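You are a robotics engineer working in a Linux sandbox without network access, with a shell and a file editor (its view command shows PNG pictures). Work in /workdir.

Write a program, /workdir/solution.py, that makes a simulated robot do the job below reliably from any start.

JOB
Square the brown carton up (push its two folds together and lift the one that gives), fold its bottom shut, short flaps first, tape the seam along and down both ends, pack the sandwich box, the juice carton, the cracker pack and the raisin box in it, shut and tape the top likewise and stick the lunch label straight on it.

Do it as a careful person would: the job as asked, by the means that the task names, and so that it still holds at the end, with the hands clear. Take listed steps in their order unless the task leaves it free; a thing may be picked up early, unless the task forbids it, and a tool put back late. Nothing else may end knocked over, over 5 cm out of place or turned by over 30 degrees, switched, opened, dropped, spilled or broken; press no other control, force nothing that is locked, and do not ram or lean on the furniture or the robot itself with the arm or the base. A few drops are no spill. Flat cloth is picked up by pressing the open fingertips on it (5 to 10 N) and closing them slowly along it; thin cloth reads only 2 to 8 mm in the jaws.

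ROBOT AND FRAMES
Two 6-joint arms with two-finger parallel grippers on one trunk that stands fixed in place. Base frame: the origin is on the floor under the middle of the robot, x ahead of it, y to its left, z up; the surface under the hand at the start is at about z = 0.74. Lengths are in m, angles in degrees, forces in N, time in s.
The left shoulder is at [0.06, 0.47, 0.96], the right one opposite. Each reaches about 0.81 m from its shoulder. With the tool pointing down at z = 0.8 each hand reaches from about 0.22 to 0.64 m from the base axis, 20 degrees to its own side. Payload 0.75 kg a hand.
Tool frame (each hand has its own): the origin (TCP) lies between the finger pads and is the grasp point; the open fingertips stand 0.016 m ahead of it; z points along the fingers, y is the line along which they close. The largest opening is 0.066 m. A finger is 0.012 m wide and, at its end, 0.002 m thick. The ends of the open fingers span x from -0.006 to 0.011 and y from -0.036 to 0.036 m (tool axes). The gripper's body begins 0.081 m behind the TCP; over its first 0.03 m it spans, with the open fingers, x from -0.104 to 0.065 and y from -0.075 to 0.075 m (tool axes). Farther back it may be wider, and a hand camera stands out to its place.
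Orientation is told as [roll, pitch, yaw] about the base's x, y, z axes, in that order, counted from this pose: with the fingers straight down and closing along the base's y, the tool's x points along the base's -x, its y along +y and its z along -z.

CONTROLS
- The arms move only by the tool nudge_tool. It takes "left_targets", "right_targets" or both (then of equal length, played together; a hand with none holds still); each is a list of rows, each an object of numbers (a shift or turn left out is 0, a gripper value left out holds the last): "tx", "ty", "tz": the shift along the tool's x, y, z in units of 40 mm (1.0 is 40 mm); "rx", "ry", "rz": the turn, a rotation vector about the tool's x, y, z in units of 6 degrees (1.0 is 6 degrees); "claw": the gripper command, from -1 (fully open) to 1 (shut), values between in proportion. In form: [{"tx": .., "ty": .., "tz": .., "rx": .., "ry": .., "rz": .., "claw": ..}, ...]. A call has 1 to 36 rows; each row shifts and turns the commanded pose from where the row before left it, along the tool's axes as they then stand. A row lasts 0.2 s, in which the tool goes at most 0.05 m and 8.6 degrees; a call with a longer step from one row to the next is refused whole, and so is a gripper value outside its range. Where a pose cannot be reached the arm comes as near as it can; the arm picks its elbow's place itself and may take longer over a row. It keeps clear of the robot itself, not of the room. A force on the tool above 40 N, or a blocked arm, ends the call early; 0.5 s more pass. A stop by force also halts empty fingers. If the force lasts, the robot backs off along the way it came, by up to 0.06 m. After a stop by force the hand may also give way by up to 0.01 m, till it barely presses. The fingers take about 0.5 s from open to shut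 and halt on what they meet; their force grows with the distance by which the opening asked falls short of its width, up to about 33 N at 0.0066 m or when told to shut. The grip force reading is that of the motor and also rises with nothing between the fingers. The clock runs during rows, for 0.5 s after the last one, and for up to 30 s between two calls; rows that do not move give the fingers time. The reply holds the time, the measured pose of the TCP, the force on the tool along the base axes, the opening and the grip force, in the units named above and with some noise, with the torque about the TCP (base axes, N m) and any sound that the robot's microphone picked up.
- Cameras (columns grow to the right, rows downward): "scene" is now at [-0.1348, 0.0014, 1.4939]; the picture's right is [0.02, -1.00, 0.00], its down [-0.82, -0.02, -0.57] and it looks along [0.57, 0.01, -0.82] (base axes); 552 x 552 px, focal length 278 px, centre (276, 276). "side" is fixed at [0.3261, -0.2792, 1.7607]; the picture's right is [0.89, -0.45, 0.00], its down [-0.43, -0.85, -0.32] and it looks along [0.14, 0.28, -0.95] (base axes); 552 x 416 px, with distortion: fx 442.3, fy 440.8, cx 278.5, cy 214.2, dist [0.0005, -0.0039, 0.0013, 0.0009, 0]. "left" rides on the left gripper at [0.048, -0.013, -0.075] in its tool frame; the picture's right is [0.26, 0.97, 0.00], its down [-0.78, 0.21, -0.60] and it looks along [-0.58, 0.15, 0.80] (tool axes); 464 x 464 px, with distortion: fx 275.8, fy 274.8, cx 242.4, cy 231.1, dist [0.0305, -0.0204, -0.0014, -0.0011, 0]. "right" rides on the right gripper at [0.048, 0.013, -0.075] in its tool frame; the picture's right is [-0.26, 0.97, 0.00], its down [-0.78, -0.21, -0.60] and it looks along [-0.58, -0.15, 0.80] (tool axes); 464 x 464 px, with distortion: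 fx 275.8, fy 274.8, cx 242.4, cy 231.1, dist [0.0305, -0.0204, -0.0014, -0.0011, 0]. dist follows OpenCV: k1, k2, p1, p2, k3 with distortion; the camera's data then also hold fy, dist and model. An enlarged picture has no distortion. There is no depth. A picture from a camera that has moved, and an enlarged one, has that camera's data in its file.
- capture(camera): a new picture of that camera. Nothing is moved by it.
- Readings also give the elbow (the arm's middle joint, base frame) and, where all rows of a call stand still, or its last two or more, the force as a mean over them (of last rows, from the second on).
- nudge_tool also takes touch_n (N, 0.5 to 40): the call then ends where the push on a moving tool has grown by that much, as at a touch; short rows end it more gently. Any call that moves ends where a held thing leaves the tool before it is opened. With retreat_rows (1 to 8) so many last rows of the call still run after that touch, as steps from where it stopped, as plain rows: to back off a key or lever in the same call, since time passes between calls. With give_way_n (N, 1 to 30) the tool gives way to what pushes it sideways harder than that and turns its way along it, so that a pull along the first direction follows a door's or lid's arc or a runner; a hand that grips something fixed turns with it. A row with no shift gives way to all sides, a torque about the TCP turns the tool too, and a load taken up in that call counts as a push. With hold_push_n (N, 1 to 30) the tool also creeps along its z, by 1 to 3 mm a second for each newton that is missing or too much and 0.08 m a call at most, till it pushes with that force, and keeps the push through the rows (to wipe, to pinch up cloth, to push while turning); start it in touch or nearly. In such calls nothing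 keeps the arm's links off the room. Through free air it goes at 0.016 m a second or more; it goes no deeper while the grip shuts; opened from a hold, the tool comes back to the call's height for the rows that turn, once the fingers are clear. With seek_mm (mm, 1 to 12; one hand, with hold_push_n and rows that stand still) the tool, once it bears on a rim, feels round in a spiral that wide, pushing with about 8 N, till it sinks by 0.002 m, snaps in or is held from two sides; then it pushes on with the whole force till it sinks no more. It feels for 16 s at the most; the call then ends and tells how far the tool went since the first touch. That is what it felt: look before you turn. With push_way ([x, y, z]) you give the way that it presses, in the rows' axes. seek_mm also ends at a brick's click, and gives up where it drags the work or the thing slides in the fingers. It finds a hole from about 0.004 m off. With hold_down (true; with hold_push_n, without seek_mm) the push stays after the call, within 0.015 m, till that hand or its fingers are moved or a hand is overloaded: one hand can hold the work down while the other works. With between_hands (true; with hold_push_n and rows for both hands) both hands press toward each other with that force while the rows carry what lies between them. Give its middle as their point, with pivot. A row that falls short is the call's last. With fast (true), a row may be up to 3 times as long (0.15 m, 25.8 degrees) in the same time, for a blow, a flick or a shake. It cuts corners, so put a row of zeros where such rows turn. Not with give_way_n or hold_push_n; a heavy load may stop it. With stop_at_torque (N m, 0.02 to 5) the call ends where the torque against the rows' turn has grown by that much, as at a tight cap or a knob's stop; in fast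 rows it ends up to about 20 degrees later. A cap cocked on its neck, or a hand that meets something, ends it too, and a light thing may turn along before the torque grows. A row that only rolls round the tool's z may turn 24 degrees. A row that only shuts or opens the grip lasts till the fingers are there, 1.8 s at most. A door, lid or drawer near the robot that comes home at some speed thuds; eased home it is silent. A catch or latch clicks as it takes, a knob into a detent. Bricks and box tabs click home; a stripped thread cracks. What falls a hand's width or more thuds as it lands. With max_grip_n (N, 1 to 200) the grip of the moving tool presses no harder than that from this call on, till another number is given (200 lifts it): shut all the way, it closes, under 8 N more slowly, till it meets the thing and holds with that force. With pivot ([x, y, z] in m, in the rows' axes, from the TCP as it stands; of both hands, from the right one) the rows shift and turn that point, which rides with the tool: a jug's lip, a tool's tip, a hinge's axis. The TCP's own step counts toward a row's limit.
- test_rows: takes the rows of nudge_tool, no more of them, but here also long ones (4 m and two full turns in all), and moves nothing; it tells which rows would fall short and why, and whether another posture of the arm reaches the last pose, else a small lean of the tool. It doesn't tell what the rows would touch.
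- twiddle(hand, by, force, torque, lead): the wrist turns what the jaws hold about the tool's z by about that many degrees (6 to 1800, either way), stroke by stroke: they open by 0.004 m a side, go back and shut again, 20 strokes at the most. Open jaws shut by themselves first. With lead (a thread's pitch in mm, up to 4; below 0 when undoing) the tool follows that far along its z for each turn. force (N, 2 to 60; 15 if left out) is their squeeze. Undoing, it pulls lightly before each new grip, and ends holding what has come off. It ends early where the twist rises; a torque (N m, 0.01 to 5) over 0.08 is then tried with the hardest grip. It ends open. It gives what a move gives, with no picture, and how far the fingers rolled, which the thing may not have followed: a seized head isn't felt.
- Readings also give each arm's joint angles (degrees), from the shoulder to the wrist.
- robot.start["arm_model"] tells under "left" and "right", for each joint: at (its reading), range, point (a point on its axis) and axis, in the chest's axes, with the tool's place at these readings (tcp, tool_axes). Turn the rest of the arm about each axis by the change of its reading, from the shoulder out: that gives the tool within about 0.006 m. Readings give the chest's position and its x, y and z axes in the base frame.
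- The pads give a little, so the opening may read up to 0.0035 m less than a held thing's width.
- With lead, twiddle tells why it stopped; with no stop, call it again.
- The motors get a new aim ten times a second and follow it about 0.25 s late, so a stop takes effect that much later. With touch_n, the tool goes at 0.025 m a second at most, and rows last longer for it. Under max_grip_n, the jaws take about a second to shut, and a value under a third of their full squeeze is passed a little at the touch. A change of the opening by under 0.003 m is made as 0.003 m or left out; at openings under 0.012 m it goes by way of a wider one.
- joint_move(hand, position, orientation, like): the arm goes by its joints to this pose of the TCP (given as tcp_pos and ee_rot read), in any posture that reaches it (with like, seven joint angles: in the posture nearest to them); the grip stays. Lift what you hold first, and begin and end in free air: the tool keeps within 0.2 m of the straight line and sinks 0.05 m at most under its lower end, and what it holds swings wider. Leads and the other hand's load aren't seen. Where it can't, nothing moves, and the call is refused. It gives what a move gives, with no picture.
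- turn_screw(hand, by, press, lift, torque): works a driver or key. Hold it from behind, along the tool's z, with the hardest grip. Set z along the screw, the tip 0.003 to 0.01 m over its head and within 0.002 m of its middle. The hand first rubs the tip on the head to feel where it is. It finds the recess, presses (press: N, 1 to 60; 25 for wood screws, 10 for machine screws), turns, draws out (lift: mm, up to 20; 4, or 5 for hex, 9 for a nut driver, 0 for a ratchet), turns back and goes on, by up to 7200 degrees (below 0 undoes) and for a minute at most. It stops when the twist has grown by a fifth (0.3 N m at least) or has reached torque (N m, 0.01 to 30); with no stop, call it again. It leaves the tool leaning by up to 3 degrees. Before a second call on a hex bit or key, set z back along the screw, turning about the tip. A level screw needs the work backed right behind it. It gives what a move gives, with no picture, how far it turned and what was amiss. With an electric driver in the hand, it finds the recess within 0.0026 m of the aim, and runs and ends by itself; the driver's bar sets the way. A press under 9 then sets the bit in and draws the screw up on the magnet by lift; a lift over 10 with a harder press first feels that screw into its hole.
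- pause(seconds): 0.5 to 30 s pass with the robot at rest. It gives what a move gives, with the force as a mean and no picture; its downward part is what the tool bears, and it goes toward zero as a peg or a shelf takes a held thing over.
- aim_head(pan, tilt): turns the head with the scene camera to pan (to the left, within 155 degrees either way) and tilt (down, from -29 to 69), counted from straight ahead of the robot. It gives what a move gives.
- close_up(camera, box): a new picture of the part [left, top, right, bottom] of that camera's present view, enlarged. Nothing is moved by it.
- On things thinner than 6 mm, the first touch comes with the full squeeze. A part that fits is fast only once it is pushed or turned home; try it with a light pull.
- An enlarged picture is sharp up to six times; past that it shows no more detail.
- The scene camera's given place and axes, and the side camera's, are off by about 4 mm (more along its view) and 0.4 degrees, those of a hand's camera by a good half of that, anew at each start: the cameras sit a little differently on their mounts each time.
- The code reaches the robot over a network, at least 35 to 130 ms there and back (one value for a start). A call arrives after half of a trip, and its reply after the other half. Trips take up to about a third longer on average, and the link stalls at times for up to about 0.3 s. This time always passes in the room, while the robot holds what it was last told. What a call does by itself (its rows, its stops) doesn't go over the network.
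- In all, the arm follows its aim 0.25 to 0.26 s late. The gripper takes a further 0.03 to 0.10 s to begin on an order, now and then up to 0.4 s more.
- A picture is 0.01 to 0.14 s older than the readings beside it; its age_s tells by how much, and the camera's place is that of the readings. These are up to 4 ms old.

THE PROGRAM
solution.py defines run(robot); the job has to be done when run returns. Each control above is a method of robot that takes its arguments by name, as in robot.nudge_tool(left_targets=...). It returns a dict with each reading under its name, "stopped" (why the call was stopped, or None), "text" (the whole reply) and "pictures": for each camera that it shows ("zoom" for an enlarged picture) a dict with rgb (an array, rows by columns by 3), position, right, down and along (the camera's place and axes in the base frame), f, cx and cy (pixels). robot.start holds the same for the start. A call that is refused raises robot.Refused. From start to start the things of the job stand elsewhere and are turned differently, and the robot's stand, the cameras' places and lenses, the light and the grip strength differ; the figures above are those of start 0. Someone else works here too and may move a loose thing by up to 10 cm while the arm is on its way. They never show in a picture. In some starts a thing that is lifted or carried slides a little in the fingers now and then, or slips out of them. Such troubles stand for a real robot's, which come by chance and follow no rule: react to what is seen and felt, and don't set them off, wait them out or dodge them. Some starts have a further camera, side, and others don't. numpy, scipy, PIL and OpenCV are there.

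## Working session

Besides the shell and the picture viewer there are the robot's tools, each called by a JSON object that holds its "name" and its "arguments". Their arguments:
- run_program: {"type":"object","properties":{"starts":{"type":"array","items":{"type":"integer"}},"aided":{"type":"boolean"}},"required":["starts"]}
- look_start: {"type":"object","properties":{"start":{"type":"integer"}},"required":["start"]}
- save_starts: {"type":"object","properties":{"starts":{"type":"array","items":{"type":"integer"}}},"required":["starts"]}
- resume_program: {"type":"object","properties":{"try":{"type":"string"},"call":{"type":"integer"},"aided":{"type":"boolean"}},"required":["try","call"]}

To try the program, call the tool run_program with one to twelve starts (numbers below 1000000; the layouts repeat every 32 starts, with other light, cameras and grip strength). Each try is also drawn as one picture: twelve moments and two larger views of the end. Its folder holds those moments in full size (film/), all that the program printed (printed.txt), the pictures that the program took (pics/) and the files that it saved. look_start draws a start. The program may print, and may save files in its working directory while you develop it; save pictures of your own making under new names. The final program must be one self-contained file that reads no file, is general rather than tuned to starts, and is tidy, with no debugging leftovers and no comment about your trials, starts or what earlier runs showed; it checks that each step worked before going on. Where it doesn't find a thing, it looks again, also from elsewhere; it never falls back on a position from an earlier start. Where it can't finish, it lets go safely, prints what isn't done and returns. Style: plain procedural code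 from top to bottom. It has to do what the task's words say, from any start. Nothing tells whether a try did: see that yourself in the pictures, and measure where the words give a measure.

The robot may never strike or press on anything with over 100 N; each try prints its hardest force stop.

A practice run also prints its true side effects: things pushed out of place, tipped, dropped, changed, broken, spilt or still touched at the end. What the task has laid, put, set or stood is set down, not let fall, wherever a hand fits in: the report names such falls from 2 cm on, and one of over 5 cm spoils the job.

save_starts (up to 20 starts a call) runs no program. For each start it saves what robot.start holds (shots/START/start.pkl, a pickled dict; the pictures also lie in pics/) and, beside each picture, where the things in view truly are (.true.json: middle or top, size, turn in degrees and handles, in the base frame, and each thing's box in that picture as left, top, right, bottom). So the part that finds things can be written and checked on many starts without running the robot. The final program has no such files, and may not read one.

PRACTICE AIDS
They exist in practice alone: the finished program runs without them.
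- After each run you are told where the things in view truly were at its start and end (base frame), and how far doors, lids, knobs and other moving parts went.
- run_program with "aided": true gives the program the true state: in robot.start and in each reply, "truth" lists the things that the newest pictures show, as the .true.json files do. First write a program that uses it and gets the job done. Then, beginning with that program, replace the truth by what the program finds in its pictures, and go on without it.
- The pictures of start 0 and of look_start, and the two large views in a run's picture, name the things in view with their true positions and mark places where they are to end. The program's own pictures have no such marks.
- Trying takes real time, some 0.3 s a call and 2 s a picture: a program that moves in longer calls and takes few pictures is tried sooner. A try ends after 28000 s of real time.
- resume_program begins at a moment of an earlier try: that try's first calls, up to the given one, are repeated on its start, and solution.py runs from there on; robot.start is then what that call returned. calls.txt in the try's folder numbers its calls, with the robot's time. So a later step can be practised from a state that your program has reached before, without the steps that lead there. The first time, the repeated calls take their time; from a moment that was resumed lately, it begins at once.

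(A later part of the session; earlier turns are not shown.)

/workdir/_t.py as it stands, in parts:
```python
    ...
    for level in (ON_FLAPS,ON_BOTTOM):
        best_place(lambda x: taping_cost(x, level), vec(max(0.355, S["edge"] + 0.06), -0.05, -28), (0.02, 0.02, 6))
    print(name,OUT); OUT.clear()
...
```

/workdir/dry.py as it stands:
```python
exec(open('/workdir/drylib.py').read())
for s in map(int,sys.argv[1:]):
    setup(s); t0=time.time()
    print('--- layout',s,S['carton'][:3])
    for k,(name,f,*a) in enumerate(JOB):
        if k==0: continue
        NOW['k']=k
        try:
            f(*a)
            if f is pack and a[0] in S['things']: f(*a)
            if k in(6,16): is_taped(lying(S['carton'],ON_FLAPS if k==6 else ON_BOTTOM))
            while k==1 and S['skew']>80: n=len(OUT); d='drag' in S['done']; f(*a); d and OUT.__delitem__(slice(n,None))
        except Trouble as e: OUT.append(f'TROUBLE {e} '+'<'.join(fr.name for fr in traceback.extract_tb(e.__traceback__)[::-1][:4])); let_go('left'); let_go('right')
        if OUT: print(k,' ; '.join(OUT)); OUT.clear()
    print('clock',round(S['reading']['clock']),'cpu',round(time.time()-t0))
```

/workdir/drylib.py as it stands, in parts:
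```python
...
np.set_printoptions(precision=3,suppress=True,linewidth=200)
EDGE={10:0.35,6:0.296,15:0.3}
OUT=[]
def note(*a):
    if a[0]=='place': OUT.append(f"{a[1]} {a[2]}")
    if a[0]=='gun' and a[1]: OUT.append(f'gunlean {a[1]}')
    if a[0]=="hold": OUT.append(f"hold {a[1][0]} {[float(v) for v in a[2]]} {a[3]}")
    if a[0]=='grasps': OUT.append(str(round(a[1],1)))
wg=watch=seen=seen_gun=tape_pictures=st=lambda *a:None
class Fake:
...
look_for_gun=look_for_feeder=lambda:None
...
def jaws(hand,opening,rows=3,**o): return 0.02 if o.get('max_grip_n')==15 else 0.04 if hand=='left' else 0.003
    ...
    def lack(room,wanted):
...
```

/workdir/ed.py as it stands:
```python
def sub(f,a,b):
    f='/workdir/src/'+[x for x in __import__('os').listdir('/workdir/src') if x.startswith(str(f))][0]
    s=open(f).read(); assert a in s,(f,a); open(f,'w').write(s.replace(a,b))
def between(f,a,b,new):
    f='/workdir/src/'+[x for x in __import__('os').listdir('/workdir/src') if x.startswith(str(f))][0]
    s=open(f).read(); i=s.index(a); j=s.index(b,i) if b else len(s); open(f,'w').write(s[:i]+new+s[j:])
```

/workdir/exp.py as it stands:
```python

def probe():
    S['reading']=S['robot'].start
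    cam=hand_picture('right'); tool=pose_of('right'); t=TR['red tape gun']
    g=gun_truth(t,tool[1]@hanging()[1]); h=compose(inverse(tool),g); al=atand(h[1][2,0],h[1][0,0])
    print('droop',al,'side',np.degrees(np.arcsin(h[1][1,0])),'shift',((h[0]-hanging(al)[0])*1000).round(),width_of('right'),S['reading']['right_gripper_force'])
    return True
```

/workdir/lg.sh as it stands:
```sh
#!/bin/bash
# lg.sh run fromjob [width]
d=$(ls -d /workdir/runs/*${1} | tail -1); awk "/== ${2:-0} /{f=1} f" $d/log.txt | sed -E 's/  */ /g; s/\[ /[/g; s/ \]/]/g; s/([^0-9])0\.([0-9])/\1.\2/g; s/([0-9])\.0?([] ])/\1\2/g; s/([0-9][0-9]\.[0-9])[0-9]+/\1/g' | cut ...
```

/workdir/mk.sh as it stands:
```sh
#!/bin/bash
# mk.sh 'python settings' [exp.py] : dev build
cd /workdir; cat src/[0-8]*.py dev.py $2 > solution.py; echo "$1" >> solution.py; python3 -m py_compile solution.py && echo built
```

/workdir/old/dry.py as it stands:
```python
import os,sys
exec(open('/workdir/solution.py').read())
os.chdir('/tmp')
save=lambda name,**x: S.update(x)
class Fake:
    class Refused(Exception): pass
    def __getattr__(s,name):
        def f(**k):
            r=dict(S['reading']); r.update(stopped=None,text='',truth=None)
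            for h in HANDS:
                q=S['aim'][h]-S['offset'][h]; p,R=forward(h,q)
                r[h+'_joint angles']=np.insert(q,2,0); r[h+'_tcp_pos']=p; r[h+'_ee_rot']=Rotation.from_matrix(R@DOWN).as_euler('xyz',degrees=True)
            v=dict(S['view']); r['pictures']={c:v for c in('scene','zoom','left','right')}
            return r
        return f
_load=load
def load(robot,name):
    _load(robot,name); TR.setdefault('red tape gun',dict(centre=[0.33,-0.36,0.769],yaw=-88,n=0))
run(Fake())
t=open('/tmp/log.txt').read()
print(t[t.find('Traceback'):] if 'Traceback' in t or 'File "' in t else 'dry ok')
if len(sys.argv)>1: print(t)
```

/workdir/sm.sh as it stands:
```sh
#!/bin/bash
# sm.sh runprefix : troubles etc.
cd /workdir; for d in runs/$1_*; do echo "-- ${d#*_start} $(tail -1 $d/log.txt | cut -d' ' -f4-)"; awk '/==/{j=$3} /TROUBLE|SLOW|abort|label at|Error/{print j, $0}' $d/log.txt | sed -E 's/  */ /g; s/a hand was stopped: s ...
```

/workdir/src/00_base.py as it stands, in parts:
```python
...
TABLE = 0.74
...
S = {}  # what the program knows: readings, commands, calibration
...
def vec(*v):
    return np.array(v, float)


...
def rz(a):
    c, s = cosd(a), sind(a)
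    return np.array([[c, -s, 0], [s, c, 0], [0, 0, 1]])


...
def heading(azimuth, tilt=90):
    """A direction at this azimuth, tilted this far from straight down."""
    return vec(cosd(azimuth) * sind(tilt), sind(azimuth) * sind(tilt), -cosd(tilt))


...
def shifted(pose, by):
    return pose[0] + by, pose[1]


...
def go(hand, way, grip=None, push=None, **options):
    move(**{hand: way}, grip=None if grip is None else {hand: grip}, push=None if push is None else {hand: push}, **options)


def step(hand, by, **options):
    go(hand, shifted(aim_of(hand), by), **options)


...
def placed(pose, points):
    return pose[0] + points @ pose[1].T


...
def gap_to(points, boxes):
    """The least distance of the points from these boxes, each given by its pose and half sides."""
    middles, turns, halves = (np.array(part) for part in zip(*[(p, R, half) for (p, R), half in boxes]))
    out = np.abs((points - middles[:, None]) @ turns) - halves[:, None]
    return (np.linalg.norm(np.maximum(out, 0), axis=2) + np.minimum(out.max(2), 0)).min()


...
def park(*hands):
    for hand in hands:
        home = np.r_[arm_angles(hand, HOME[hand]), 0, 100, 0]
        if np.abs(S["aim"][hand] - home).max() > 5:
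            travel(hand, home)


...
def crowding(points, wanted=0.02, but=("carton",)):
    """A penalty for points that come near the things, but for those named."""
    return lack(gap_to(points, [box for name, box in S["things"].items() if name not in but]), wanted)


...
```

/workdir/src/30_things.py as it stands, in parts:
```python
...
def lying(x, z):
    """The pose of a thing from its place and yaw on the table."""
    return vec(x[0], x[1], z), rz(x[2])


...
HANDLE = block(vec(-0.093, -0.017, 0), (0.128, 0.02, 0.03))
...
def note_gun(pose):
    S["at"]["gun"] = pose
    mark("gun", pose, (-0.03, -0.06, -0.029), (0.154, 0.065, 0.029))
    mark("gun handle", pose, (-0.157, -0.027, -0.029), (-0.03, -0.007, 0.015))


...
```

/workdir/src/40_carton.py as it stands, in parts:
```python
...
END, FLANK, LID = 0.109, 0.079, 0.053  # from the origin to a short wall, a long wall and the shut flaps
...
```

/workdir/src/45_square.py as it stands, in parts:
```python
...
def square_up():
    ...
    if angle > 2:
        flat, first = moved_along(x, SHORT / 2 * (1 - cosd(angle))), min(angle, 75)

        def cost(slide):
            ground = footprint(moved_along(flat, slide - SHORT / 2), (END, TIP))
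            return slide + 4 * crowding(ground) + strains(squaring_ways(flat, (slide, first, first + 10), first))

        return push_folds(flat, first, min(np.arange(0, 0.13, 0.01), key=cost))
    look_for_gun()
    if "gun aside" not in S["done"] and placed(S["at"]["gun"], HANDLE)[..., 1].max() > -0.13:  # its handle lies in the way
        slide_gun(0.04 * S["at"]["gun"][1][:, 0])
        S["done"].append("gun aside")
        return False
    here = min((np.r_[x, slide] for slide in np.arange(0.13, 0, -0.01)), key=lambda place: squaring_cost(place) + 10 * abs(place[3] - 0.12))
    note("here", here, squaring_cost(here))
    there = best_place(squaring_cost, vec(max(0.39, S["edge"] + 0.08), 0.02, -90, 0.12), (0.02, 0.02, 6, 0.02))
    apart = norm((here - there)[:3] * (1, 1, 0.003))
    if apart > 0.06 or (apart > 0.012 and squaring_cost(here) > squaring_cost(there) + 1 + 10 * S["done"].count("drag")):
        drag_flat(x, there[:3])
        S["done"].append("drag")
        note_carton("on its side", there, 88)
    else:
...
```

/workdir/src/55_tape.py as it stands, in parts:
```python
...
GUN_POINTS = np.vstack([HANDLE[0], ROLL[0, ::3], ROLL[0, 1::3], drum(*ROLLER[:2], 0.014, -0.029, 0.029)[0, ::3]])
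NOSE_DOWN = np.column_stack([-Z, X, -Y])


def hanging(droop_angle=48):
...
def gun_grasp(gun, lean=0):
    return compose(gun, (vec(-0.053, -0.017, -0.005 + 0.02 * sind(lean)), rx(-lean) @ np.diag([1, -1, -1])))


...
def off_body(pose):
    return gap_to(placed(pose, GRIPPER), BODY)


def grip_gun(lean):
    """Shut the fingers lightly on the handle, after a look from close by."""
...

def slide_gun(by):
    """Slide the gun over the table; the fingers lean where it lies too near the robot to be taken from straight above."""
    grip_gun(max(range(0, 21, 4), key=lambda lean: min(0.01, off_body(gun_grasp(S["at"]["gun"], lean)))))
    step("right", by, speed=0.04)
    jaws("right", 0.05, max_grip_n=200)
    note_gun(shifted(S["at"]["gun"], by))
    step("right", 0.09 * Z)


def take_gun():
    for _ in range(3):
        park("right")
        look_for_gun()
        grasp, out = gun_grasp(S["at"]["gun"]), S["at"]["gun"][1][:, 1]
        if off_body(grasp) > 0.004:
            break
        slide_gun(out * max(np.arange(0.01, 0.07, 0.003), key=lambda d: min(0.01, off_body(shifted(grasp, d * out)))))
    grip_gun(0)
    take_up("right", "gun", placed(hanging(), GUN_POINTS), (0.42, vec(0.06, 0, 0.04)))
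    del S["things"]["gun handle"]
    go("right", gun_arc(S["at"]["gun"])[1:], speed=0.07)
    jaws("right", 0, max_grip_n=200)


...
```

```bash
cd /workdir && cat > _e.py <<'EOF'
from ed import *
between('55','def slide_gun(by):','def take_gun():','''def slide_gun(goal):
    """Slide the gun over the table; the fingers lean where it lies too near the robot to be taken from straight above."""
    lean = max(range(0, 21, 4), key=lambda lean: min(0.01, off_body(gun_grasp(S["at"]["gun"], lean))))
    grip_gun(lean)
    go("right", gun_grasp(goal, lean), speed=0.04, spin=12)
    jaws("right", 0.05, max_grip_n=200)
    note_gun(goal)
    step("right", 0.09 * Z)


def make_room():
    """Slide and turn the gun a little if its handle reaches up to the place for taping."""
    def room(gun):
        return gap_to(placed(gun, HANDLE[0]), [(lying(TAPING_PLACE, TABLE), vec(END, FLANK, 1))])

    def cost(gun):
        others = crowding(placed(gun, GUN_POINTS), 0.02, ("carton", "gun", "gun handle"))
        return lack(room(gun), 0.04) + others + lack(off_body(gun_grasp(gun)), 0.015)

    look_for_gun()
    p, R = S["at"]["gun"]
    note("room", room((p, R)))
    if room((p, R)) < 0.012 and "room" not in S["done"]:
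        slide_gun(min(((p + 0.038 * heading(way), R @ rz(yaw)) for way in (-120, -105, -90, -75) for yaw in (0, 10, 20)), key=cost))
        S["done"].append("room")
        park("right")
        look_for_gun()


''')
sub('55','''        grasp, out = gun_grasp(S["at"]["gun"]), S["at"]["gun"][1][:, 1]
        if off_body(grasp) > 0.004:
            break
        slide_gun(out * max(np.arange(0.01, 0.07, 0.003), key=lambda d: min(0.01, off_body(shifted(grasp, d * out)))))
''','''        places = [shifted(S["at"]["gun"], out * S["at"]["gun"][1][:, 1]) for out in np.arange(0, 0.07, 0.003)]
        if off_body(gun_grasp(places[0])) > 0.004:
            break
        slide_gun(max(places[3:], key=lambda gun: min(0.01, off_body(gun_grasp(gun)))))
''')
sub('45','''    look_for_gun()
    if "gun aside" not in S["done"] and placed(S["at"]["gun"], HANDLE)[..., 1].max() > -0.13:  # its handle lies in the way
        slide_gun(0.04 * S["at"]["gun"][1][:, 0])
        S["done"].append("gun aside")
        return False
''','''    make_room()
''')
sub('55','''NOSE_DOWN = np.column_stack([-Z, X, -Y])
''','''NOSE_DOWN = np.column_stack([-Z, X, -Y])
TAPING_PLACE = vec(0.355, -0.05, -28)
''')
sub('50','vec(max(0.355, S["edge"] + 0.06), -0.05, -28)','vec(max(TAPING_PLACE[0], S["edge"] + 0.06), *TAPING_PLACE[1:])')
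EOF
python3 _e.py; sed -i "s/EDGE={10:0.35,6:0.296,15:0.3}/EDGE={10:0.35,6:0.296,15:0.3,23:0.28}/; s/    if a\[0\]=='grasps'/    if a[0]=='room': OUT.append(f'room {a[1]:.3f}')\n    if a[0]=='grasps'/" drylib.py;  (python3 dry.py 23 15 2 2>&1 | cut -c1-330 > _a.txt & python3 dry.py 12 4 11 2>&1 | cut -c1-330 > _b.txt; wait; cat _a.txt _b.txt | grep -v '^\(9\|1[0-2]\) 0\.')
```

```text
--- layout 23 [  0.501   0.11  -80.   ]
1 room -0.055 ; [  0.37    0.075 -96.      0.14 ] 1.87 ; [-0.004 -0.015] 1.19 ; hold l [-0.02, -50.0, 12.0] 0 ; hold r [-0.02, 25.0, 36.0] 1
2 [  0.365   0.005 -90.   ] 0.0
4 [  0.365  -0.05  -28.   ] 9.82 ; {r stretch 20}
6 <right gap 0.004 ends 0.082 0.013>
7 [  0.42   0.   -10.  ] 0.08
8 [   0.365    0.055 -102.   ] 3.33 ; {l stretch 11, l stretch 13}
14 [  0.375  -0.05  -28.   ] 0.0
clock 758 cpu 21
--- layout 15 [  0.492  -0.013 -95.   ]
1 room 0.006 ; [  0.455  -0.01  -99.      0.13 ] 2.34 ; [-0.011  0.   ] 0.82 ; hold l [-0.02, -50.0, 12.0] 0 ; hold r [-0.02, 50.0, 12.0] 0
2 [  0.385  -0.01  -90.   ] 0.0
4 [  0.355  -0.08  -28.   ] 1.65
7 [  0.425   0.    -10.   ] 0.38
8 [   0.375    0.06  -102.   ] 27.71 ; {l stretch 2, l stretch -12, l stretch 2}
9 184.3 ; [0.39  0.435 0.   ] 648.03 ; { tray -0,   -11, l ease -90} ; 1.2
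14 [  0.37  -0.05 -28.  ] 0.0
clock 791 cpu 23
--- layout 2 [   0.301   -0.058 -100.   ]
1 room 0.167 ; [  0.325  -0.06  -91.5     0.07 ] 4.8 ; { feeder 17} ; [0.    0.022] 1.93 ; hold l [-0.02, -50.0, 12.0] 0 ; hold r [0.02, 50.0, 12.0] 0
2 [  0.365   0.005 -90.   ] 0.0
4 [  0.335  -0.09  -28.   ] 0.99
6 gunlean 20
7 [ 0.41  -0.015 -1.   ] 1.71
8 [   0.345    0.04  -105.   ] 7.49 ; {l body -6, l body -28, l ease -16, l body -6, l body -28}
12 3.7
14 [  0.345  -0.075 -32.5  ] 1.32
clock 774 cpu 24
--- layout 12 [  0.433   0.017 -92.   ]
1 room 0.005 ; [  0.365   0.04  -93.      0.12 ] 1.4 ; [-0.004  0.004] 0.22 ; { gun handle 5} ; hold l [-0.02, -50.0, 12.0] 0 ; hold r [-0.02, 50.0, 12.0] 0
2 [   0.345   -0.01  -106.5  ] 0.23
4 [  0.335  -0.05  -25.   ] 5.81 ; {r stretch 32}
7 [ 0.425  0.08  -4.   ] 0.63
8 [   0.32    0.02 -111.  ] 1.81
14 [  0.335  -0.07  -34.   ] 10.84 ; {r stretch 32,   6}
15 [  0.335  -0.07  -34.   ] 10.84 ; {r stretch 32,   6}
16 [  0.335  -0.07  -34.   ] 10.84 ; {r stretch 32,   6}
17 [  0.335  -0.07  -34.   ] 10.84 ; {r stretch 32,   6}
clock 744 cpu 22
--- layout 4 [  0.457   0.013 -88.   ]
1 room 0.016 ; [   0.41     0.045 -100.5      0.14 ] 2.78 ; [-0.011  0.037] 5.39 ; { gun handle 0} ; hold l [-0.02, -50.0, 12.0] 0 ; hold r [-0.02, 50.0, 12.0] 0
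2 [   0.355   -0.01  -102.   ] 0.07
4 [  0.35  -0.05 -26.5 ] 7.11 ; {r stretch 27}
6 <right gap 0.007 ends 0.082 0.013>
7 [ 0.415  0.06  -8.5  ] 0.39
8 [   0.355    0.05  -102.   ] 3.44 ; {l body 0, l body 5}
14 [  0.35   -0.045 -28.   ] 0.46
clock 757 cpu 22
--- layout 11 [   0.293   -0.047 -114.   ]
1 room 0.157 ; [  0.32   -0.065 -93.      0.14 ] 15.06 ; { feeder 10, l tray 4} ; [-0.011  0.004] 2.2 ; hold l [-0.02, -50.0, 12.0] 0 ; hold r [0.05, 50.0, 12.0] 0
2 [  0.365   0.01  -90.   ] 0.23
4 [  0.335  -0.09  -28.   ] 0.99
6 gunlean 20
7 [ 0.42  0.04 -4.  ] 1.52
8 [   0.34    0.04 -100.5 ] 6.78 ; {l body -6, l body -28, l ease -20, l body -6, l body -28}
12 3.8
14 [  0.345  -0.075 -32.5  ] 1.32
clock 774 cpu 23
```

```bash
cd /workdir && ./mk.sh "WATCH=('down','laid')"
```

```text
built
```

{"name": "run_program", "arguments": {"starts": [23,25,66,76,79,74], "aided": true}}

```text
start 23: the program ran to its end; ended at 1122 s after 589 calls; force stops 0; side effects: none; picture: runs/097_start23/film.png
truly, at the start (base frame, m): brown carton middle [0.488, 0.184, 0.742], turned -80.0 degrees; sandwich box middle [0.342, 0.429, 0.764], turned 83.0 degrees; brown carton inside top [0.444, 0.177, 0.818], turned -80.0 degrees; juice carton middle [0.419, 0.419, 0.763], turned 83.0 degrees; cracker pack middle [0.491, 0.41, 0.758], turned 83.0 degrees; raisin box middle [0.561, 0.401, 0.755], turned 83.0 degrees; lunch label middle [0.544, -0.273, 0.815], turned -96.0 degrees; brown carton back bottom flap middle [0.425, 0.022, 0.751], turned to 0.0 degrees (shut 90.0, open 0.0); brown carton front bottom flap middle [0.4, 0.17, 0.742], turned to 0.0 degrees (shut 90.0, open 0.0); lunch tray middle [0.449, 0.415, 0.745], turned 83.0 degrees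; brown carton left bottom flap middle [0.399, 0.2, 0.748], turned to 0.0 degrees (shut 90.0, open 0.0); brown carton back wall middle [0.512, 0.037, 0.751], turned to 178.0 degrees (shut 90.0, open 0.0); brown carton left wall middle [0.483, 0.214, 0.748], turned to 2.0 degrees (shut 90.0, open 0.0); red tape gun middle [0.363, -0.249, 0.769], turned -101.0 degrees; brown carton back top flap middle [0.6, 0.051, 0.751], turned to 0.0 degrees (shut 90.0, open 0.0); brown carton front top flap middle [0.575, 0.199, 0.742], turned to 0.0 degrees (shut 90.0, open 0.0)
truly, at the end (base frame, m): brown carton middle [0.396, 0.017, 0.792], turned -25.0 degrees; sandwich box middle [0.303, -0.019, 0.767], turned 63.0 degrees; brown carton inside top [0.363, -0.052, 0.748], turned -25.0 degrees; juice carton middle [0.416, -0.073, 0.766], turned 66.0 degrees; cracker pack middle [0.366, -0.042, 0.757], turned 65.0 degrees; raisin box middle [0.374, -0.024, 0.782], turned 64.0 degrees; lunch label middle [0.354, -0.069, 0.845], turned -115.0 degrees; red tape gun middle [0.33, -0.305, 0.769], turned -82.0 degrees; lunch tray middle [0.449, 0.415, 0.745], turned 83.0 degrees; brown carton back wall middle [0.326, -0.119, 0.792], turned to 88.0 degrees (shut 90.0, open 0.0); brown carton back top flap middle [0.342, -0.085, 0.843], turned to 90.2 degrees (shut 90.0, open 0.0)
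truly, parts that move: brown carton back bottom flap turns from 90 (shut) to 0 (open) degrees: 0 at the start, 0 to 90.4 on the way, 90 at the end; brown carton front bottom flap turns from 90 (shut) to 0 (open) degrees: 0 at the start, -1.6 to 90.4 on the way, 90 at the end; brown carton left bottom flap turns from 90 (shut) to 0 (open) degrees: 0 at the start, 0 to 133.4 on the way, 89.7 at the end; brown carton back wall turns from 90 (shut) to 0 (open) degrees: 178 at the start, 45 to 178 on the way, 88 at the end; brown carton left wall turns from 90 (shut) to 0 (open) degrees: 2 at the start, 2 to 135 on the way, 92 at the end; brown carton back top flap turns from 90 (shut) to 0 (open) degrees: 0 at the start, -1.4 to 90.3 on the way, 90.2 at the end; brown carton front top flap turns from 90 (shut) to 0 (open) degrees: 0 at the start, -0.2 to 90.4 on the way, 90.2 at the end; brown carton right bottom flap turns from 90 (shut) to 0 (open) degrees: -0 at the start, -0 to 132.5 on the way, 89.7 at the end
The carton is packed, taped and labelled.

start 25: the program ran to its end; ended at 1144 s after 597 calls; force stops 0; side effects: none; picture: runs/097_start25/film.png
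truly, at the start (base frame, m): brown carton middle [0.381, 0.02, 0.742], turned -123.0 degrees; sandwich box middle [0.349, 0.23, 0.764], turned 169.0 degrees; brown carton inside top [0.344, 0.044, 0.818], turned -123.0 degrees; juice carton middle [0.364, 0.306, 0.763], turned 169.0 degrees; cracker pack middle [0.377, 0.378, 0.758], turned 169.0 degrees; raisin box middle [0.39, 0.447, 0.755], turned 169.0 degrees; lunch label middle [0.437, -0.301, 0.815], turned -121.0 degrees; brown carton back wall middle [0.299, -0.105, 0.751], turned to 178.0 degrees (shut 90.0, open 0.0); brown carton left wall middle [0.398, 0.045, 0.748], turned to 2.0 degrees (shut 90.0, open 0.0); brown carton back top flap middle [0.374, -0.154, 0.751], turned to 0.0 degrees (shut 90.0, open 0.0); brown carton back bottom flap middle [0.225, -0.057, 0.751], turned to 0.0 degrees (shut 90.0, open 0.0); brown carton front top flap middle [0.456, -0.029, 0.742], turned to 0.0 degrees (shut 90.0, open 0.0); brown carton left top flap middle [0.469, -0.001, 0.748], turned to 0.0 degrees (shut 90.0, open 0.0); brown carton front bottom flap middle [0.307, 0.069, 0.742], turned to 0.0 degrees (shut 90.0, open 0.0); brown carton left bottom flap middle [0.327, 0.092, 0.748], turned to 0.0 degrees (shut 90.0, open 0.0); leaflet middle [0.645, 0.003, 0.873], turned -86.0 degrees
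truly, at the end (base frame, m): brown carton middle [0.364, -0.001, 0.792], turned -27.0 degrees; sandwich box middle [0.273, -0.04, 0.767], turned -117.0 degrees; brown carton inside top [0.329, -0.069, 0.748], turned -27.0 degrees; juice carton middle [0.385, -0.092, 0.766], turned 64.0 degrees; cracker pack middle [0.335, -0.059, 0.757], turned 63.0 degrees; raisin box middle [0.34, -0.045, 0.782], turned -117.0 degrees; lunch label middle [0.315, -0.087, 0.845], turned -117.0 degrees; red tape gun middle [0.293, -0.382, 0.769], turned -81.0 degrees; lunch tray middle [0.369, 0.336, 0.745], turned 169.0 degrees; label feeder middle [0.459, -0.315, 0.777], turned -122.0 degrees; brown carton back wall middle [0.299, -0.14, 0.792], turned to 92.6 degrees (shut 90.0, open 0.0); brown carton back top flap middle [0.317, -0.106, 0.843], turned to 90.1 degrees (shut 90.0, open 0.0); cane basket middle [0.495, -0.528, 0.76], turned -90.0 degrees; brown carton right top flap middle [0.392, -0.103, 0.839], turned to 89.9 degrees (shut 90.0, open 0.0)
truly, parts that move: brown carton back wall turns from 90 (shut) to 0 (open) degrees: 178 at the start, 45 to 178 on the way, 92.6 at the end; brown carton left wall turns from 90 (shut) to 0 (open) degrees: 2 at the start, 2 to 135 on the way, 87.4 at the end; brown carton back top flap turns from 90 (shut) to 0 (open) degrees: 0 at the start, -3.6 to 90.2 on the way, 90.1 at the end; brown carton back bottom flap turns from 90 (shut) to 0 (open) degrees: 0 at the start, 0 to 90.4 on the way, 90 at the end; brown carton front top flap turns from 90 (shut) to 0 (open) degrees: 0 at the start, 0 to 90.3 on the way, 90.2 at the end; brown carton left top flap turns from 90 (shut) to 0 (open) degrees: 0 at the start, 0 to 122.3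 on the way, 89.9 at the end; brown carton front bottom flap turns from 90 (shut) to 0 (open) degrees: 0 at the start, -1.3 to 90.3 on the way, 90 at the end; brown carton left bottom flap turns from 90 (shut) to 0 (open) degrees: 0 at the start, 0 to 137.5 on the way, 89.7 at the end
Starting the step anew, since the cracker pack has been moved.
Starting the step anew, since a move was cut short (stopped in row 14 (right hand): the held thing left the tool).
The carton is packed, taped and labelled.

start 66: the program ran to its end; ended at 1126 s after 555 calls; force stops 0; side effects: none; picture: runs/097_start66/film.png
truly, at the start (base frame, m): brown carton middle [0.314, 0.016, 0.742], turned -100.0 degrees; sandwich box middle [0.466, 0.275, 0.764], turned -91.0 degrees; brown carton inside top [0.271, 0.024, 0.818], turned -100.0 degrees; juice carton middle [0.388, 0.276, 0.763], turned -91.0 degrees; cracker pack middle [0.315, 0.277, 0.758], turned -91.0 degrees; raisin box middle [0.245, 0.278, 0.755], turned -91.0 degrees; lunch label middle [0.412, -0.322, 0.815], turned -87.0 degrees; lunch tray middle [0.358, 0.277, 0.745], turned -91.0 degrees; brown carton back wall middle [0.288, -0.132, 0.751], turned to 178.0 degrees (shut 90.0, open 0.0); brown carton back bottom flap middle [0.2, -0.116, 0.751], turned to 0.0 degrees (shut 90.0, open 0.0); brown carton left wall middle [0.32, 0.046, 0.748], turned to 2.0 degrees (shut 90.0, open 0.0); brown carton front bottom flap middle [0.227, 0.032, 0.742], turned to 0.0 degrees (shut 90.0, open 0.0); brown carton left bottom flap middle [0.236, 0.061, 0.748], turned to 0.0 degrees (shut 90.0, open 0.0); brown carton back top flap middle [0.375, -0.147, 0.751], turned to 0.0 degrees (shut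 90.0, open 0.0); brown carton front top flap middle [0.402, 0.0, 0.742], turned to 0.0 degrees (shut 90.0, open 0.0); brown carton left top flap middle [0.403, 0.031, 0.748], turned to 0.0 degrees (shut 90.0, open 0.0)
truly, at the end (base frame, m): brown carton middle [0.385, -0.016, 0.792], turned -32.0 degrees; sandwich box middle [0.29, -0.042, 0.767], turned -121.0 degrees; juice carton middle [0.4, -0.108, 0.766], turned -123.0 degrees; cracker pack middle [0.35, -0.071, 0.757], turned -123.0 degrees; raisin box middle [0.36, -0.053, 0.782], turned 58.0 degrees; lunch label middle [0.34, -0.1, 0.845], turned -121.0 degrees; red tape gun middle [0.296, -0.418, 0.769], turned -80.0 degrees; lunch tray middle [0.358, 0.277, 0.745], turned -91.0 degrees; label feeder middle [0.438, -0.321, 0.777], turned -87.0 degrees; brown carton back wall middle [0.308, -0.149, 0.792], turned to 91.6 degrees (shut 90.0, open 0.0); brown carton back top flap middle [0.328, -0.116, 0.843], turned to 90.1 degrees (shut 90.0, open 0.0); brown carton right top flap middle [0.404, -0.119, 0.839], turned to 89.9 degrees (shut 90.0, open 0.0); brown carton left top flap middle [0.288, -0.045, 0.839], turned to 89.9 degrees (shut 90.0, open 0.0)
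truly, parts that move: brown carton back wall turns from 90 (shut) to 0 (open) degrees: 178 at the start, 45 to 178 on the way, 91.6 at the end; brown carton back bottom flap turns from 90 (shut) to 0 (open) degrees: 0 at the start, 0 to 90.3 on the way, 90 at the end; brown carton left wall turns from 90 (shut) to 0 (open) degrees: 2 at the start, 2 to 135 on the way, 88.4 at the end; brown carton front bottom flap turns from 90 (shut) to 0 (open) degrees: 0 at the start, -1.8 to 90.3 on the way, 90 at the end; brown carton left bottom flap turns from 90 (shut) to 0 (open) degrees: 0 at the start, 0 to 131.3 on the way, 89.7 at the end; brown carton back top flap turns from 90 (shut) to 0 (open) degrees: 0 at the start, -2.8 to 90.3 on the way, 90.1 at the end; brown carton front top flap turns from 90 (shut) to 0 (open) degrees: 0 at the start, 0 to 90.3 on the way, 90.2 at the end; brown carton left top flap turns from 90 (shut) to 0 (open) degrees: 0 at the start, 0 to 124.5 on the way, 89.9 at the end
The carton is packed, taped and labelled.

start 76: the program ran to its end; ended at 1125 s after 591 calls; force stops 0; side effects: none; picture: runs/097_start76/film.png
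truly, at the start (base frame, m): brown carton middle [0.436, 0.092, 0.742], turned -92.0 degrees; sandwich box middle [0.323, 0.487, 0.764], turned 44.0 degrees; brown carton inside top [0.391, 0.094, 0.819], turned -92.0 degrees; juice carton middle [0.378, 0.431, 0.763], turned 44.0 degrees; cracker pack middle [0.429, 0.379, 0.758], turned 44.0 degrees; raisin box middle [0.478, 0.329, 0.755], turned 44.0 degrees; lunch label middle [0.448, -0.251, 0.815], turned -96.0 degrees; lunch tray middle [0.399, 0.41, 0.745], turned 44.0 degrees; brown carton back bottom flap middle [0.343, -0.055, 0.751], turned to 0.5 degrees (shut 90.0, open 0.0); brown carton front bottom flap middle [0.347, 0.095, 0.742], turned to 0.0 degrees (shut 90.0, open 0.0); brown carton left bottom flap middle [0.352, 0.125, 0.748], turned to 0.0 degrees (shut 90.0, open 0.0); brown carton back wall middle [0.432, -0.057, 0.751], turned to 178.0 degrees (shut 90.0, open 0.0); brown carton left wall middle [0.437, 0.123, 0.748], turned to 2.0 degrees (shut 90.0, open 0.0); brown carton back top flap middle [0.52, -0.06, 0.751], turned to 0.0 degrees (shut 90.0, open 0.0); brown carton left top flap middle [0.522, 0.12, 0.748], turned to 0.0 degrees (shut 90.0, open 0.0); brown carton front top flap middle [0.525, 0.09, 0.742], turned to 0.0 degrees (shut 90.0, open 0.0)
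truly, at the end (base frame, m): brown carton middle [0.369, 0.006, 0.792], turned -32.0 degrees; sandwich box middle [0.279, -0.021, 0.767], turned 57.0 degrees; juice carton middle [0.384, -0.087, 0.766], turned 57.0 degrees; cracker pack middle [0.336, -0.052, 0.757], turned 59.0 degrees; raisin box middle [0.346, -0.032, 0.782], turned 59.0 degrees; lunch label middle [0.313, -0.073, 0.845], turned -122.0 degrees; red tape gun middle [0.285, -0.313, 0.769], turned -93.0 degrees; lunch tray middle [0.399, 0.409, 0.745], turned 44.0 degrees; brown carton back wall middle [0.29, -0.126, 0.792], turned to 91.0 degrees (shut 90.0, open 0.0); brown carton back top flap middle [0.31, -0.094, 0.843], turned to 90.2 degrees (shut 90.0, open 0.0); label feeder middle [0.474, -0.254, 0.777], turned -96.0 degrees; brown carton right top flap middle [0.388, -0.097, 0.839], turned to 89.9 degrees (shut 90.0, open 0.0)
truly, parts that move: brown carton back bottom flap turns from 90 (shut) to 0 (open) degrees: 0.5 at the start, 0.3 to 90.4 on the way, 90 at the end; brown carton front bottom flap turns from 90 (shut) to 0 (open) degrees: 0 at the start, -2.5 to 90.4 on the way, 90 at the end; brown carton left bottom flap turns from 90 (shut) to 0 (open) degrees: 0 at the start, 0 to 130.7 on the way, 89.7 at the end; brown carton back wall turns from 90 (shut) to 0 (open) degrees: 178 at the start, 45 to 178 on the way, 91 at the end; brown carton left wall turns from 90 (shut) to 0 (open) degrees: 2 at the start, 2 to 135 on the way, 89 at the end; brown carton back top flap turns from 90 (shut) to 0 (open) degrees: 0 at the start, -1.4 to 90.3 on the way, 90.2 at the end; brown carton left top flap turns from 90 (shut) to 0 (open) degrees: 0 at the start, 0 to 126.5 on the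 way, 89.9 at the end; brown carton front top flap turns from 90 (shut) to 0 (open) degrees: 0 at the start, 0 to 90.4 on the way, 90.2 at the end
The carton is packed, taped and labelled.

start 79: the program ran to its end; ended at 1101 s after 566 calls; force stops 0; side effects: none; picture: runs/097_start79/film.png
truly, at the start (base frame, m): brown carton middle [0.499, 0.062, 0.742], turned -95.0 degrees; sandwich box middle [0.615, 0.325, 0.764], turned -90.0 degrees; brown carton inside top [0.455, 0.066, 0.819], turned -95.0 degrees; juice carton middle [0.537, 0.325, 0.763], turned -90.0 degrees; cracker pack middle [0.464, 0.325, 0.758], turned -90.0 degrees; raisin box middle [0.394, 0.324, 0.755], turned -90.0 degrees; lunch label middle [0.565, -0.333, 0.815], turned -77.0 degrees; lunch tray middle [0.507, 0.325, 0.745], turned -90.0 degrees; brown carton back bottom flap middle [0.397, -0.079, 0.751], turned to 0.0 degrees (shut 90.0, open 0.0); brown carton left bottom flap middle [0.417, 0.1, 0.749], turned to 0.0 degrees (shut 90.0, open 0.0); brown carton left wall middle [0.502, 0.092, 0.749], turned to 2.0 degrees (shut 90.0, open 0.0); brown carton front bottom flap middle [0.411, 0.07, 0.742], turned to 0.0 degrees (shut 90.0, open 0.0); brown carton back wall middle [0.485, -0.088, 0.751], turned to 178.0 degrees (shut 90.0, open 0.0); brown carton left top flap middle [0.586, 0.084, 0.749], turned to 0.0 degrees (shut 90.0, open 0.0); brown carton front top flap middle [0.588, 0.054, 0.742], turned to 0.0 degrees (shut 90.0, open 0.0); brown carton back top flap middle [0.574, -0.096, 0.751], turned to 0.0 degrees (shut 90.0, open 0.0)
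truly, at the end (base frame, m): brown carton middle [0.394, 0.013, 0.792], turned -32.0 degrees; sandwich box middle [0.304, -0.017, 0.767], turned 54.0 degrees; brown carton inside top [0.353, -0.052, 0.748], turned -32.0 degrees; juice carton middle [0.409, -0.084, 0.766], turned -124.0 degrees; cracker pack middle [0.363, -0.047, 0.757], turned -123.0 degrees; raisin box middle [0.371, -0.03, 0.782], turned 57.0 degrees; lunch label middle [0.346, -0.076, 0.845], turned -121.0 degrees; red tape gun middle [0.385, -0.358, 0.769], turned -94.0 degrees; brown carton back wall middle [0.317, -0.12, 0.792], turned to 92.0 degrees (shut 90.0, open 0.0); brown carton back top flap middle [0.337, -0.088, 0.843], turned to 90.2 degrees (shut 90.0, open 0.0)
truly, parts that move: brown carton back bottom flap turns from 90 (shut) to 0 (open) degrees: 0 at the start, 0 to 90.3 on the way, 90 at the end; brown carton left bottom flap turns from 90 (shut) to 0 (open) degrees: 0 at the start, 0 to 134.9 on the way, 89.7 at the end; brown carton left wall turns from 90 (shut) to 0 (open) degrees: 2 at the start, 2 to 135 on the way, 88 at the end; brown carton front bottom flap turns from 90 (shut) to 0 (open) degrees: 0 at the start, -1.8 to 90.3 on the way, 90 at the end; brown carton back wall turns from 90 (shut) to 0 (open) degrees: 178 at the start, 45 to 178 on the way, 92 at the end; brown carton left top flap turns from 90 (shut) to 0 (open) degrees: 0 at the start, 0 to 123.3 on the way, 89.9 at the end; brown carton front top flap turns from 90 (shut) to 0 (open) degrees: 0 at the start, -0.1 to 90.3 on the way, 90.2 at the end; brown carton back top flap turns from 90 (shut) to 0 (open) degrees: 0 at the start, -2.5 to 90.3 on the way, 90.2 at the end
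The carton is packed, taped and labelled.

start 74: the program ran to its end; ended at 1165 s after 589 calls; force stops 0; side effects: none; picture: runs/097_start74/film.png
truly, at the start (base frame, m): brown carton middle [0.498, -0.055, 0.742], turned -73.0 degrees; sandwich box middle [0.569, 0.379, 0.764], turned 2.0 degrees; brown carton inside top [0.456, -0.068, 0.818], turned -73.0 degrees; juice carton middle [0.572, 0.301, 0.763], turned 2.0 degrees; cracker pack middle [0.574, 0.228, 0.758], turned 2.0 degrees; raisin box middle [0.576, 0.158, 0.755], turned 2.0 degrees; lunch label middle [0.612, -0.365, 0.815], turned -85.0 degrees; brown carton left bottom flap middle [0.408, -0.052, 0.748], turned to 0.0 degrees (shut 90.0, open 0.0); brown carton front bottom flap middle [0.413, -0.082, 0.742], turned to 0.0 degrees (shut 90.0, open 0.0); brown carton left wall middle [0.489, -0.027, 0.748], turned to 2.0 degrees (shut 90.0, open 0.0); brown carton back bottom flap middle [0.458, -0.225, 0.751], turned to 0.0 degrees (shut 90.0, open 0.0); brown carton back wall middle [0.542, -0.199, 0.751], turned to 178.0 degrees (shut 90.0, open 0.0); brown carton left top flap middle [0.571, -0.002, 0.748], turned to 0.0 degrees (shut 90.0, open 0.0); brown carton front top flap middle [0.583, -0.029, 0.742], turned to 0.0 degrees (shut 90.0, open 0.0); brown carton back top flap middle [0.627, -0.172, 0.751], turned to 0.0 degrees (shut 90.0, open 0.0)
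truly, at the end (base frame, m): brown carton middle [0.446, 0.006, 0.792], turned -32.0 degrees; sandwich box middle [0.35, -0.023, 0.767], turned 58.0 degrees; brown carton inside top [0.404, -0.059, 0.748], turned -32.0 degrees; juice carton middle [0.457, -0.091, 0.766], turned 55.0 degrees; cracker pack middle [0.41, -0.052, 0.757], turned 56.0 degrees; raisin box middle [0.421, -0.03, 0.782], turned 57.0 degrees; lunch label middle [0.394, -0.078, 0.845], turned -121.0 degrees; red tape gun middle [0.431, -0.48, 0.769], turned -87.0 degrees; brown carton back wall middle [0.368, -0.127, 0.792], turned to 92.5 degrees (shut 90.0, open 0.0); brown carton back top flap middle [0.389, -0.094, 0.843], turned to 90.2 degrees (shut 90.0, open 0.0)
truly, parts that move: brown carton left bottom flap turns from 90 (shut) to 0 (open) degrees: 0 at the start, 0 to 134.7 on the way, 89.7 at the end; brown carton front bottom flap turns from 90 (shut) to 0 (open) degrees: 0 at the start, -2.2 to 90.4 on the way, 90 at the end; brown carton left wall turns from 90 (shut) to 0 (open) degrees: 2 at the start, 2 to 135 on the way, 87.5 at the end; brown carton back bottom flap turns from 90 (shut) to 0 (open) degrees: 0 at the start, 0 to 90.3 on the way, 90 at the end; brown carton back wall turns from 90 (shut) to 0 (open) degrees: 178 at the start, 45 to 178 on the way, 92.5 at the end; brown carton left top flap turns from 90 (shut) to 0 (open) degrees: 0 at the start, 0 to 124.8 on the way, 89.9 at the end; brown carton front top flap turns from 90 (shut) to 0 (open) degrees: 0 at the start, 0 to 90.3 on the way, 90.2 at the end; brown carton back top flap turns from 90 (shut) to 0 (open) degrees: 0 at the start, -2.1 to 90.3 on the way, 90.2 at the end
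The carton is packed, taped and labelled.
```

```bash
cd /workdir; ./sm.sh 097; for d in runs/097_*; do echo $d; grep -E "\] (slide|held|room|gun [0-9]|hold) " $d/log.txt | sed -E 's/  */ /g' | tr '\n' ';' | cut -c1-900; echo; done; cat vs.py
```

```text
-- 23 t=1122 cpu=73
17 [589] label at [ 0.003 -0.021 1. ] label [ -2. -19. 53.] yaw 0.0 0 [0.844, 0.845] n589
-- 25 t=1143 cpu=77
11 [354] TROUBLE the cracker pack has been moved
16 [460] TROUBLE a move was cut short (stopped in row 14 (right hand): the held thing left the tool)
17 [597] label at [-0.007 -0.024 1.125] label [ -5. -22. 53.] yaw 0.0 0 [0.845, 0.845] n597
-- 66 t=1125 cpu=75
17 [555] label at [ 0.005 -0.02 0.5 ] label [ 6. -18. 53.] yaw 1.0 0 [0.845, 0.845] n555
-- 74 t=1164 cpu=88
17 [589] label at [-0.003 -0.022 0. ] label [ 0. -22. 53.] yaw 1.0 0 [0.845, 0.845] n589
-- 76 t=1124 cpu=79
17 [591] label at [-0.008 -0.021 -0. ] label [ -6. -20. 53.] yaw 0.0 0 [0.844, 0.845] n591
-- 79 t=1100 cpu=78
17 [566] label at [ 0.005 -0.024 -0. ] label [ 6. -24. 53.] yaw 1.0 0 [0.845, 0.845] n566
runs/097_start23
[60] room -0.050;[63] gun 0 [2.25 1.125 0. ] 0.871;[72] hold left (-0.02, np.float64(-50.0), 12) 0;[73] hold right (-0.02, np.float64(25.0), 36) 1;[85] room 0.019;[192] gun 0 [1.875 2.063 0. ] 0.930;[199] held [46.5 -0.001 0.007] 0.617 0.022;[205] slide [50.25 3. -4. ];[238] slide [60.75 18. -2. ];[251] gun 0 [2.25 2.25 0. ] 0.940;[258] held [45.75 0.001 0.004] 0.617 0.022;[264] slide [48. -3. -7.];[297] slide [60. 19. -3.];[478] gun 0 [1.688 1.688 0. ] 0.932;[485] held [46. 0. 0.006] 0.611 0.022;[491] slide [51. 6. -4.];[524] slide [60.75 18. -4. ];

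runs/097_start25
[65] room 0.127;[65] hold left (-0.02, np.float64(-50.0), 12) 0;[66] hold right (0.05, np.float64(50.0), 12) 0;[78] room 0.127;[197] gun 0 [-1.688 3. 0. ] 0.972;[204] held [47.25 0.005 0.007] 0.592 0.022;[210] slide [50.25 4. -4. ];[243] slide [61.5 16. -4. ];[456] gun 0 [-2.062 3. 0. ] 0.970;[486] gun 0 [-2.25 3.188 0. ] 0.963;[493] held [48. 0.003 0.008] 0.584 0.022;[499] slide [49.5 3. -4. ];[532] slide [61.5 14. -4. ];

runs/097_start66
[60] room 0.174;[60] hold left (-0.02, np.float64(-50.0), 12) 0;[61] hold right (0.02, np.float64(50.0), 12) 0;[73] room 0.174;[189] gun 4 [3.938 3.562 0. ] 0.970;[201] gun 0 [3.563 3.562 0. ] 0.933;[208] held [46.75 0. 0.009] 0.634 0.022;[214] slide [51. 2. -4.];[247] slide [62.25 6. -6. ];[428] gun 4 [3.75 3.562 0. ] 0.955;[440] gun 0 [3.563 3.75 0. ] 0.926;[447] held [46.75 0.001 0.011] 0.625 0.022;[453] slide [51.75 -1. -4. ];[486] slide [60. 3. -7.];

runs/097_start74
[59] room 0.134;[59] hold left (-0.02, np.float64(-75.0), 24) 2;[60] hold right (-0.02, np.float64(50.0), 12) 0;[72] room 0.135;[104] room 0.142;[104] hold left (-0.02, np.float64(-50.0), 12) 1;[105] hold right (-0.02, np.float64(50.0), 12) 0;[117] room 0.142;[224] gun 0 [-1.5 0.938 0. ] 0.960;[231] held [45. 0. 0.003] 0.600 0.022;[237] slide [51.75 10. -4. ];[270] slide [58.5 21. -3. ];[475] gun 0 [-1.688 0.75 0. ] 0.959;[482] held [45. 0. 0.003] 0.601 0.022;[488] slide [50.25 2. -4. ];[521] slide [57.75 8. -4. ];

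runs/097_start76
[60] room 0.007;[63] gun 0 [0.188 1.5 0. ] 0.972;[72] hold left (-0.02, np.float64(-50.0), 12) 0;[73] hold right (-0.02, np.float64(50.0), 12) 0;[85] room 0.046;[190] gun 0 [0.75 1.5 0. ] 0.956;[197] held [47.25 0.002 0.004] 0.620 0.022;[203] slide [50.25 4. 0. ];[236] slide [62.25 10. -2. ];[253] gun 0 [0.75 1.5 0. ] 0.962;[260] held [46.75 0.004 0.002] 0.622 0.022;[266] slide [48.75 0. -2. ];[299] slide [61.5 9. 0. ];[480] gun 0 [0.375 1.688 0. ] 0.970;[487] held [46.75 0.001 0.006] 0.624 0.022;[493] slide [50.25 4. 0. ];[526] slide [60.75 12. -1. ];

runs/097_start79
[60] room 0.013;[60] hold left (-0.02, np.float64(-50.0), 12) 0;[61] hold right (-0.02, np.float64(50.0), 12) 0;[73] room 0.011;[76] gun 0 [-0.375 0.938 0. ] 0.983;[85] hold left (-0.02, np.float64(-50.0), 12) 0;[86] hold right (-0.02, np.float64(50.0), 12) 0;[98] room 0.048;[205] gun 0 [-0.188 1.875 0. ] 0.989;[212] held [48. 0.001 0.005] 0.600 0.022;[218] slide [49.5 -3. -6. ];[251] slide [62.25 5. -4. ];[452] gun 0 [-0.188 1.312 0. ] 0.985;[459] held [46.75 0.001 0.007] 0.603 0.022;[465] slide [51.75 0. -4. ];[498] slide [61.5 2. -6. ];

import sys,os,glob,re,cv2,numpy as np
rows=[]
for run in sorted(glob.glob('runs/%s_*'%sys.argv[1])):
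    pics=sorted(os.path.basename(p) for p in glob.glob(run+'/pics/*.png'))
    pics.sort(key=lambda n:int(n.split('_')[0]))
    num={int(n.split('_')[0]):n for n in pics if not n.startswith('000')}
    sel=[]
    for k,n in num.items():
        if 'right' in n and k>100 and any('zoom' in num.get(k-d,'') for d in (2,3)) and not any('zoom' in num.get(k-d,'') for d in (4,5,6)):
            z=[num[k-d] for d in (2,3) if 'zoom' in num.get(k-d,'')][0]
            sel+= [z,n]
    sel=sel[-4:]+[pics[-1]]
    print(run,sel)
    ims=[]
    for n in sel:
        im=cv2.imread(run+'/pics/'+n); s=330/max(im.shape[:2]); im=cv2.resize(im,None,fx=s,fy=s,interpolation=cv2.INTER_AREA)
        c=np.zeros((330,330,3),np.uint8); c[:im.shape[0],:im.shape[1]]=im[:330,:330]
        cv2.putText(c,run[-7:]+' '+n[:-4],(3,12),0,.4,(0,255,255),1); ims.append(c)
    while len(ims)<5: ims.append(np.zeros((330,330,3),np.uint8))
    rows.append(np.hstack(ims))
cv2.imwrite('v/a.png',np.vstack(rows[:3]))
if len(rows)>3: cv2.imwrite('v/b.png',np.vstack(rows[3:6]))
```

```bash
cd /workdir && for s in 23 76; do ./lg.sh 097_start$s 6 170 | awk '/== 7/{exit} {print}' | grep -v "confirm\|gun \|held\|slide"; done
```

```text
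[186] == 6 tape_seam bottom up t=390 cpu=27
[187] seen bottom up [.361 -.065] [-29 2 88 88 54 53] .010 | m[.36 -.065 .866] y-29 t90 fbf=52 ftf=2 lbf=88 rbf=88 rw=88
[187] here 10.3
[187] place [.365 -.06 -28] 7.360
[206] free [.26 .39 -2.101]
[207] heard: rip
[211] heard: snap, rip
[212] bear -9.700 [-3.3 -4.7 5.6]
[220] bear .500 [4.8 4.1 10.6]
[222] heard: snap
[224] heard: rip
[226] heard: rip
[228] down roller [-127 -6 -36] lean 49 skew -3 al 43 side 8 F [-14 9 -5] m [.37 -.064]
[231] heard: rip
[233] down roller [-129 -10 -65] lean 49 skew -6 al 40 side 9 F [-7 -0 0] m [.37 -.064]
[235] heard: snap
[246] seen bottom up [.37 -.058] [-30 -2 88 90 54 53] .000 | m[.37 -.059 .866] y-30 t90 fbf=53 lbf=89 rbf=89
[246] here 9.530
[265] free [-.85 .123 -3.219]
[266] heard: rip
[267] heard: rip
[270] heard: rip
[271] bear -9.700 [-3.8 -4.6 5.3]
[273] heard: rip
[279] bear .600 [4.4 4.2 10.4]
[281] heard: rip, rip, rip, rip
[285] heard: rip
[287] down roller [-127 -3 -37] lean 49 skew -2 al 42 side 8 F [-17 11 -4] m [.372 -.059]
[290] heard: rip
[292] down roller [-130 -7 -70] lean 47 skew -5 al 40 side 10 F [-7 1 2] m [.372 -.058]
[294] heard: snap
[305] seen bottom up [.369 -.056] [-30 -1 90 90 88 90] .000 | m[.368 -.057 .866] y-29 t90 fbf=90 lbf=90 rbf=90
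[305] here 10.3
[305] place [.36 -.06 -28] 5.600
[306] tape [8 11 13 16 18 21 23 25 26 27 27 27 27 26 25 24 23 21 19 17]
[306] tape [46 45 41]
[308] tape [26 24 23]
[184] == 6 tape_seam bottom up t=394 cpu=29
[185] seen bottom up [.321 -.06] [-26 1 87 88 54 53] .010 | m[.318 -.06 .866] y-26 t90 fbf=52 ftf=2 lbf=88 rbf=88 rw=89
[185] here 135.8
[185] place [.33 -.055 -25] 5.870
[204] free [2.268 -1.223 3.151]
[205] heard: rip
[206] heard: rip
[209] heard: rip
[210] bear -5.300 [-4.5 -5.9 2.5]
[218] bear .400 [4.2 4.3 9.3]
[220] heard: snap
[224] heard: rip
[226] down roller [-122 -10 -28] lean 49 skew -4 al 42 side 8 F [-17 12 -4] m [.319 -.051]
[229] heard: rip
[231] down roller [-123 -7 -58] lean 49 skew -7 al 41 side 9 F [-9 1 1] m [.318 -.051]
[233] heard: snap
[244] seen bottom up [.321 -.054] [-24 1 90 90 88 90] .010 | m[.318 -.053 .866] y-24 t90 fbf=90 lbf=90 rbf=90 rw=89
[244] here 146.4
[244] place [.33 -.055 -25] 5.870
[245] tape [0 0 0 0 1 1 0 1 1 0 1 0 1 1 1 0 1 25 26 24]
[245] tape [51 49 43]
[247] tape [19 20 18]
[267] free [.272 -.973 1.98]
[268] heard: rip
[269] heard: rip
[272] heard: rip
[273] bear -2.300 [-4.1 -5.7 1.1]
[275] heard: rip
[281] bear .300 [5 5 10]
[283] heard: rip, rip, rip, rip
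[287] heard: rip
[289] down roller [-122 -5 -26] lean 49 skew -4 al 42 side 8 F [-17 11 -4] m [.317 -.052]
[293] heard: rip
[294] down roller [-124 -6 -53] lean 50 skew -7 al 40 side 8 F [-9 1 2] m [.317 -.052]
[296] heard: snap
[307] seen bottom up [.321 -.052] [-24 0 90 90 92 90] .010 | m[.318 -.05 .866] y-24 t90 fbf=90 lbf=90 rbf=90 rw=89
[307] here 146.9
[307] place [.33 -.055 -25] 5.870
[308] tape [9 7 8 10 13 16 18 21 23 24 26 27 28 28 28 28 27 27 25 23]
[308] tape [52 50 47]
[310] tape [19 18 18]
```

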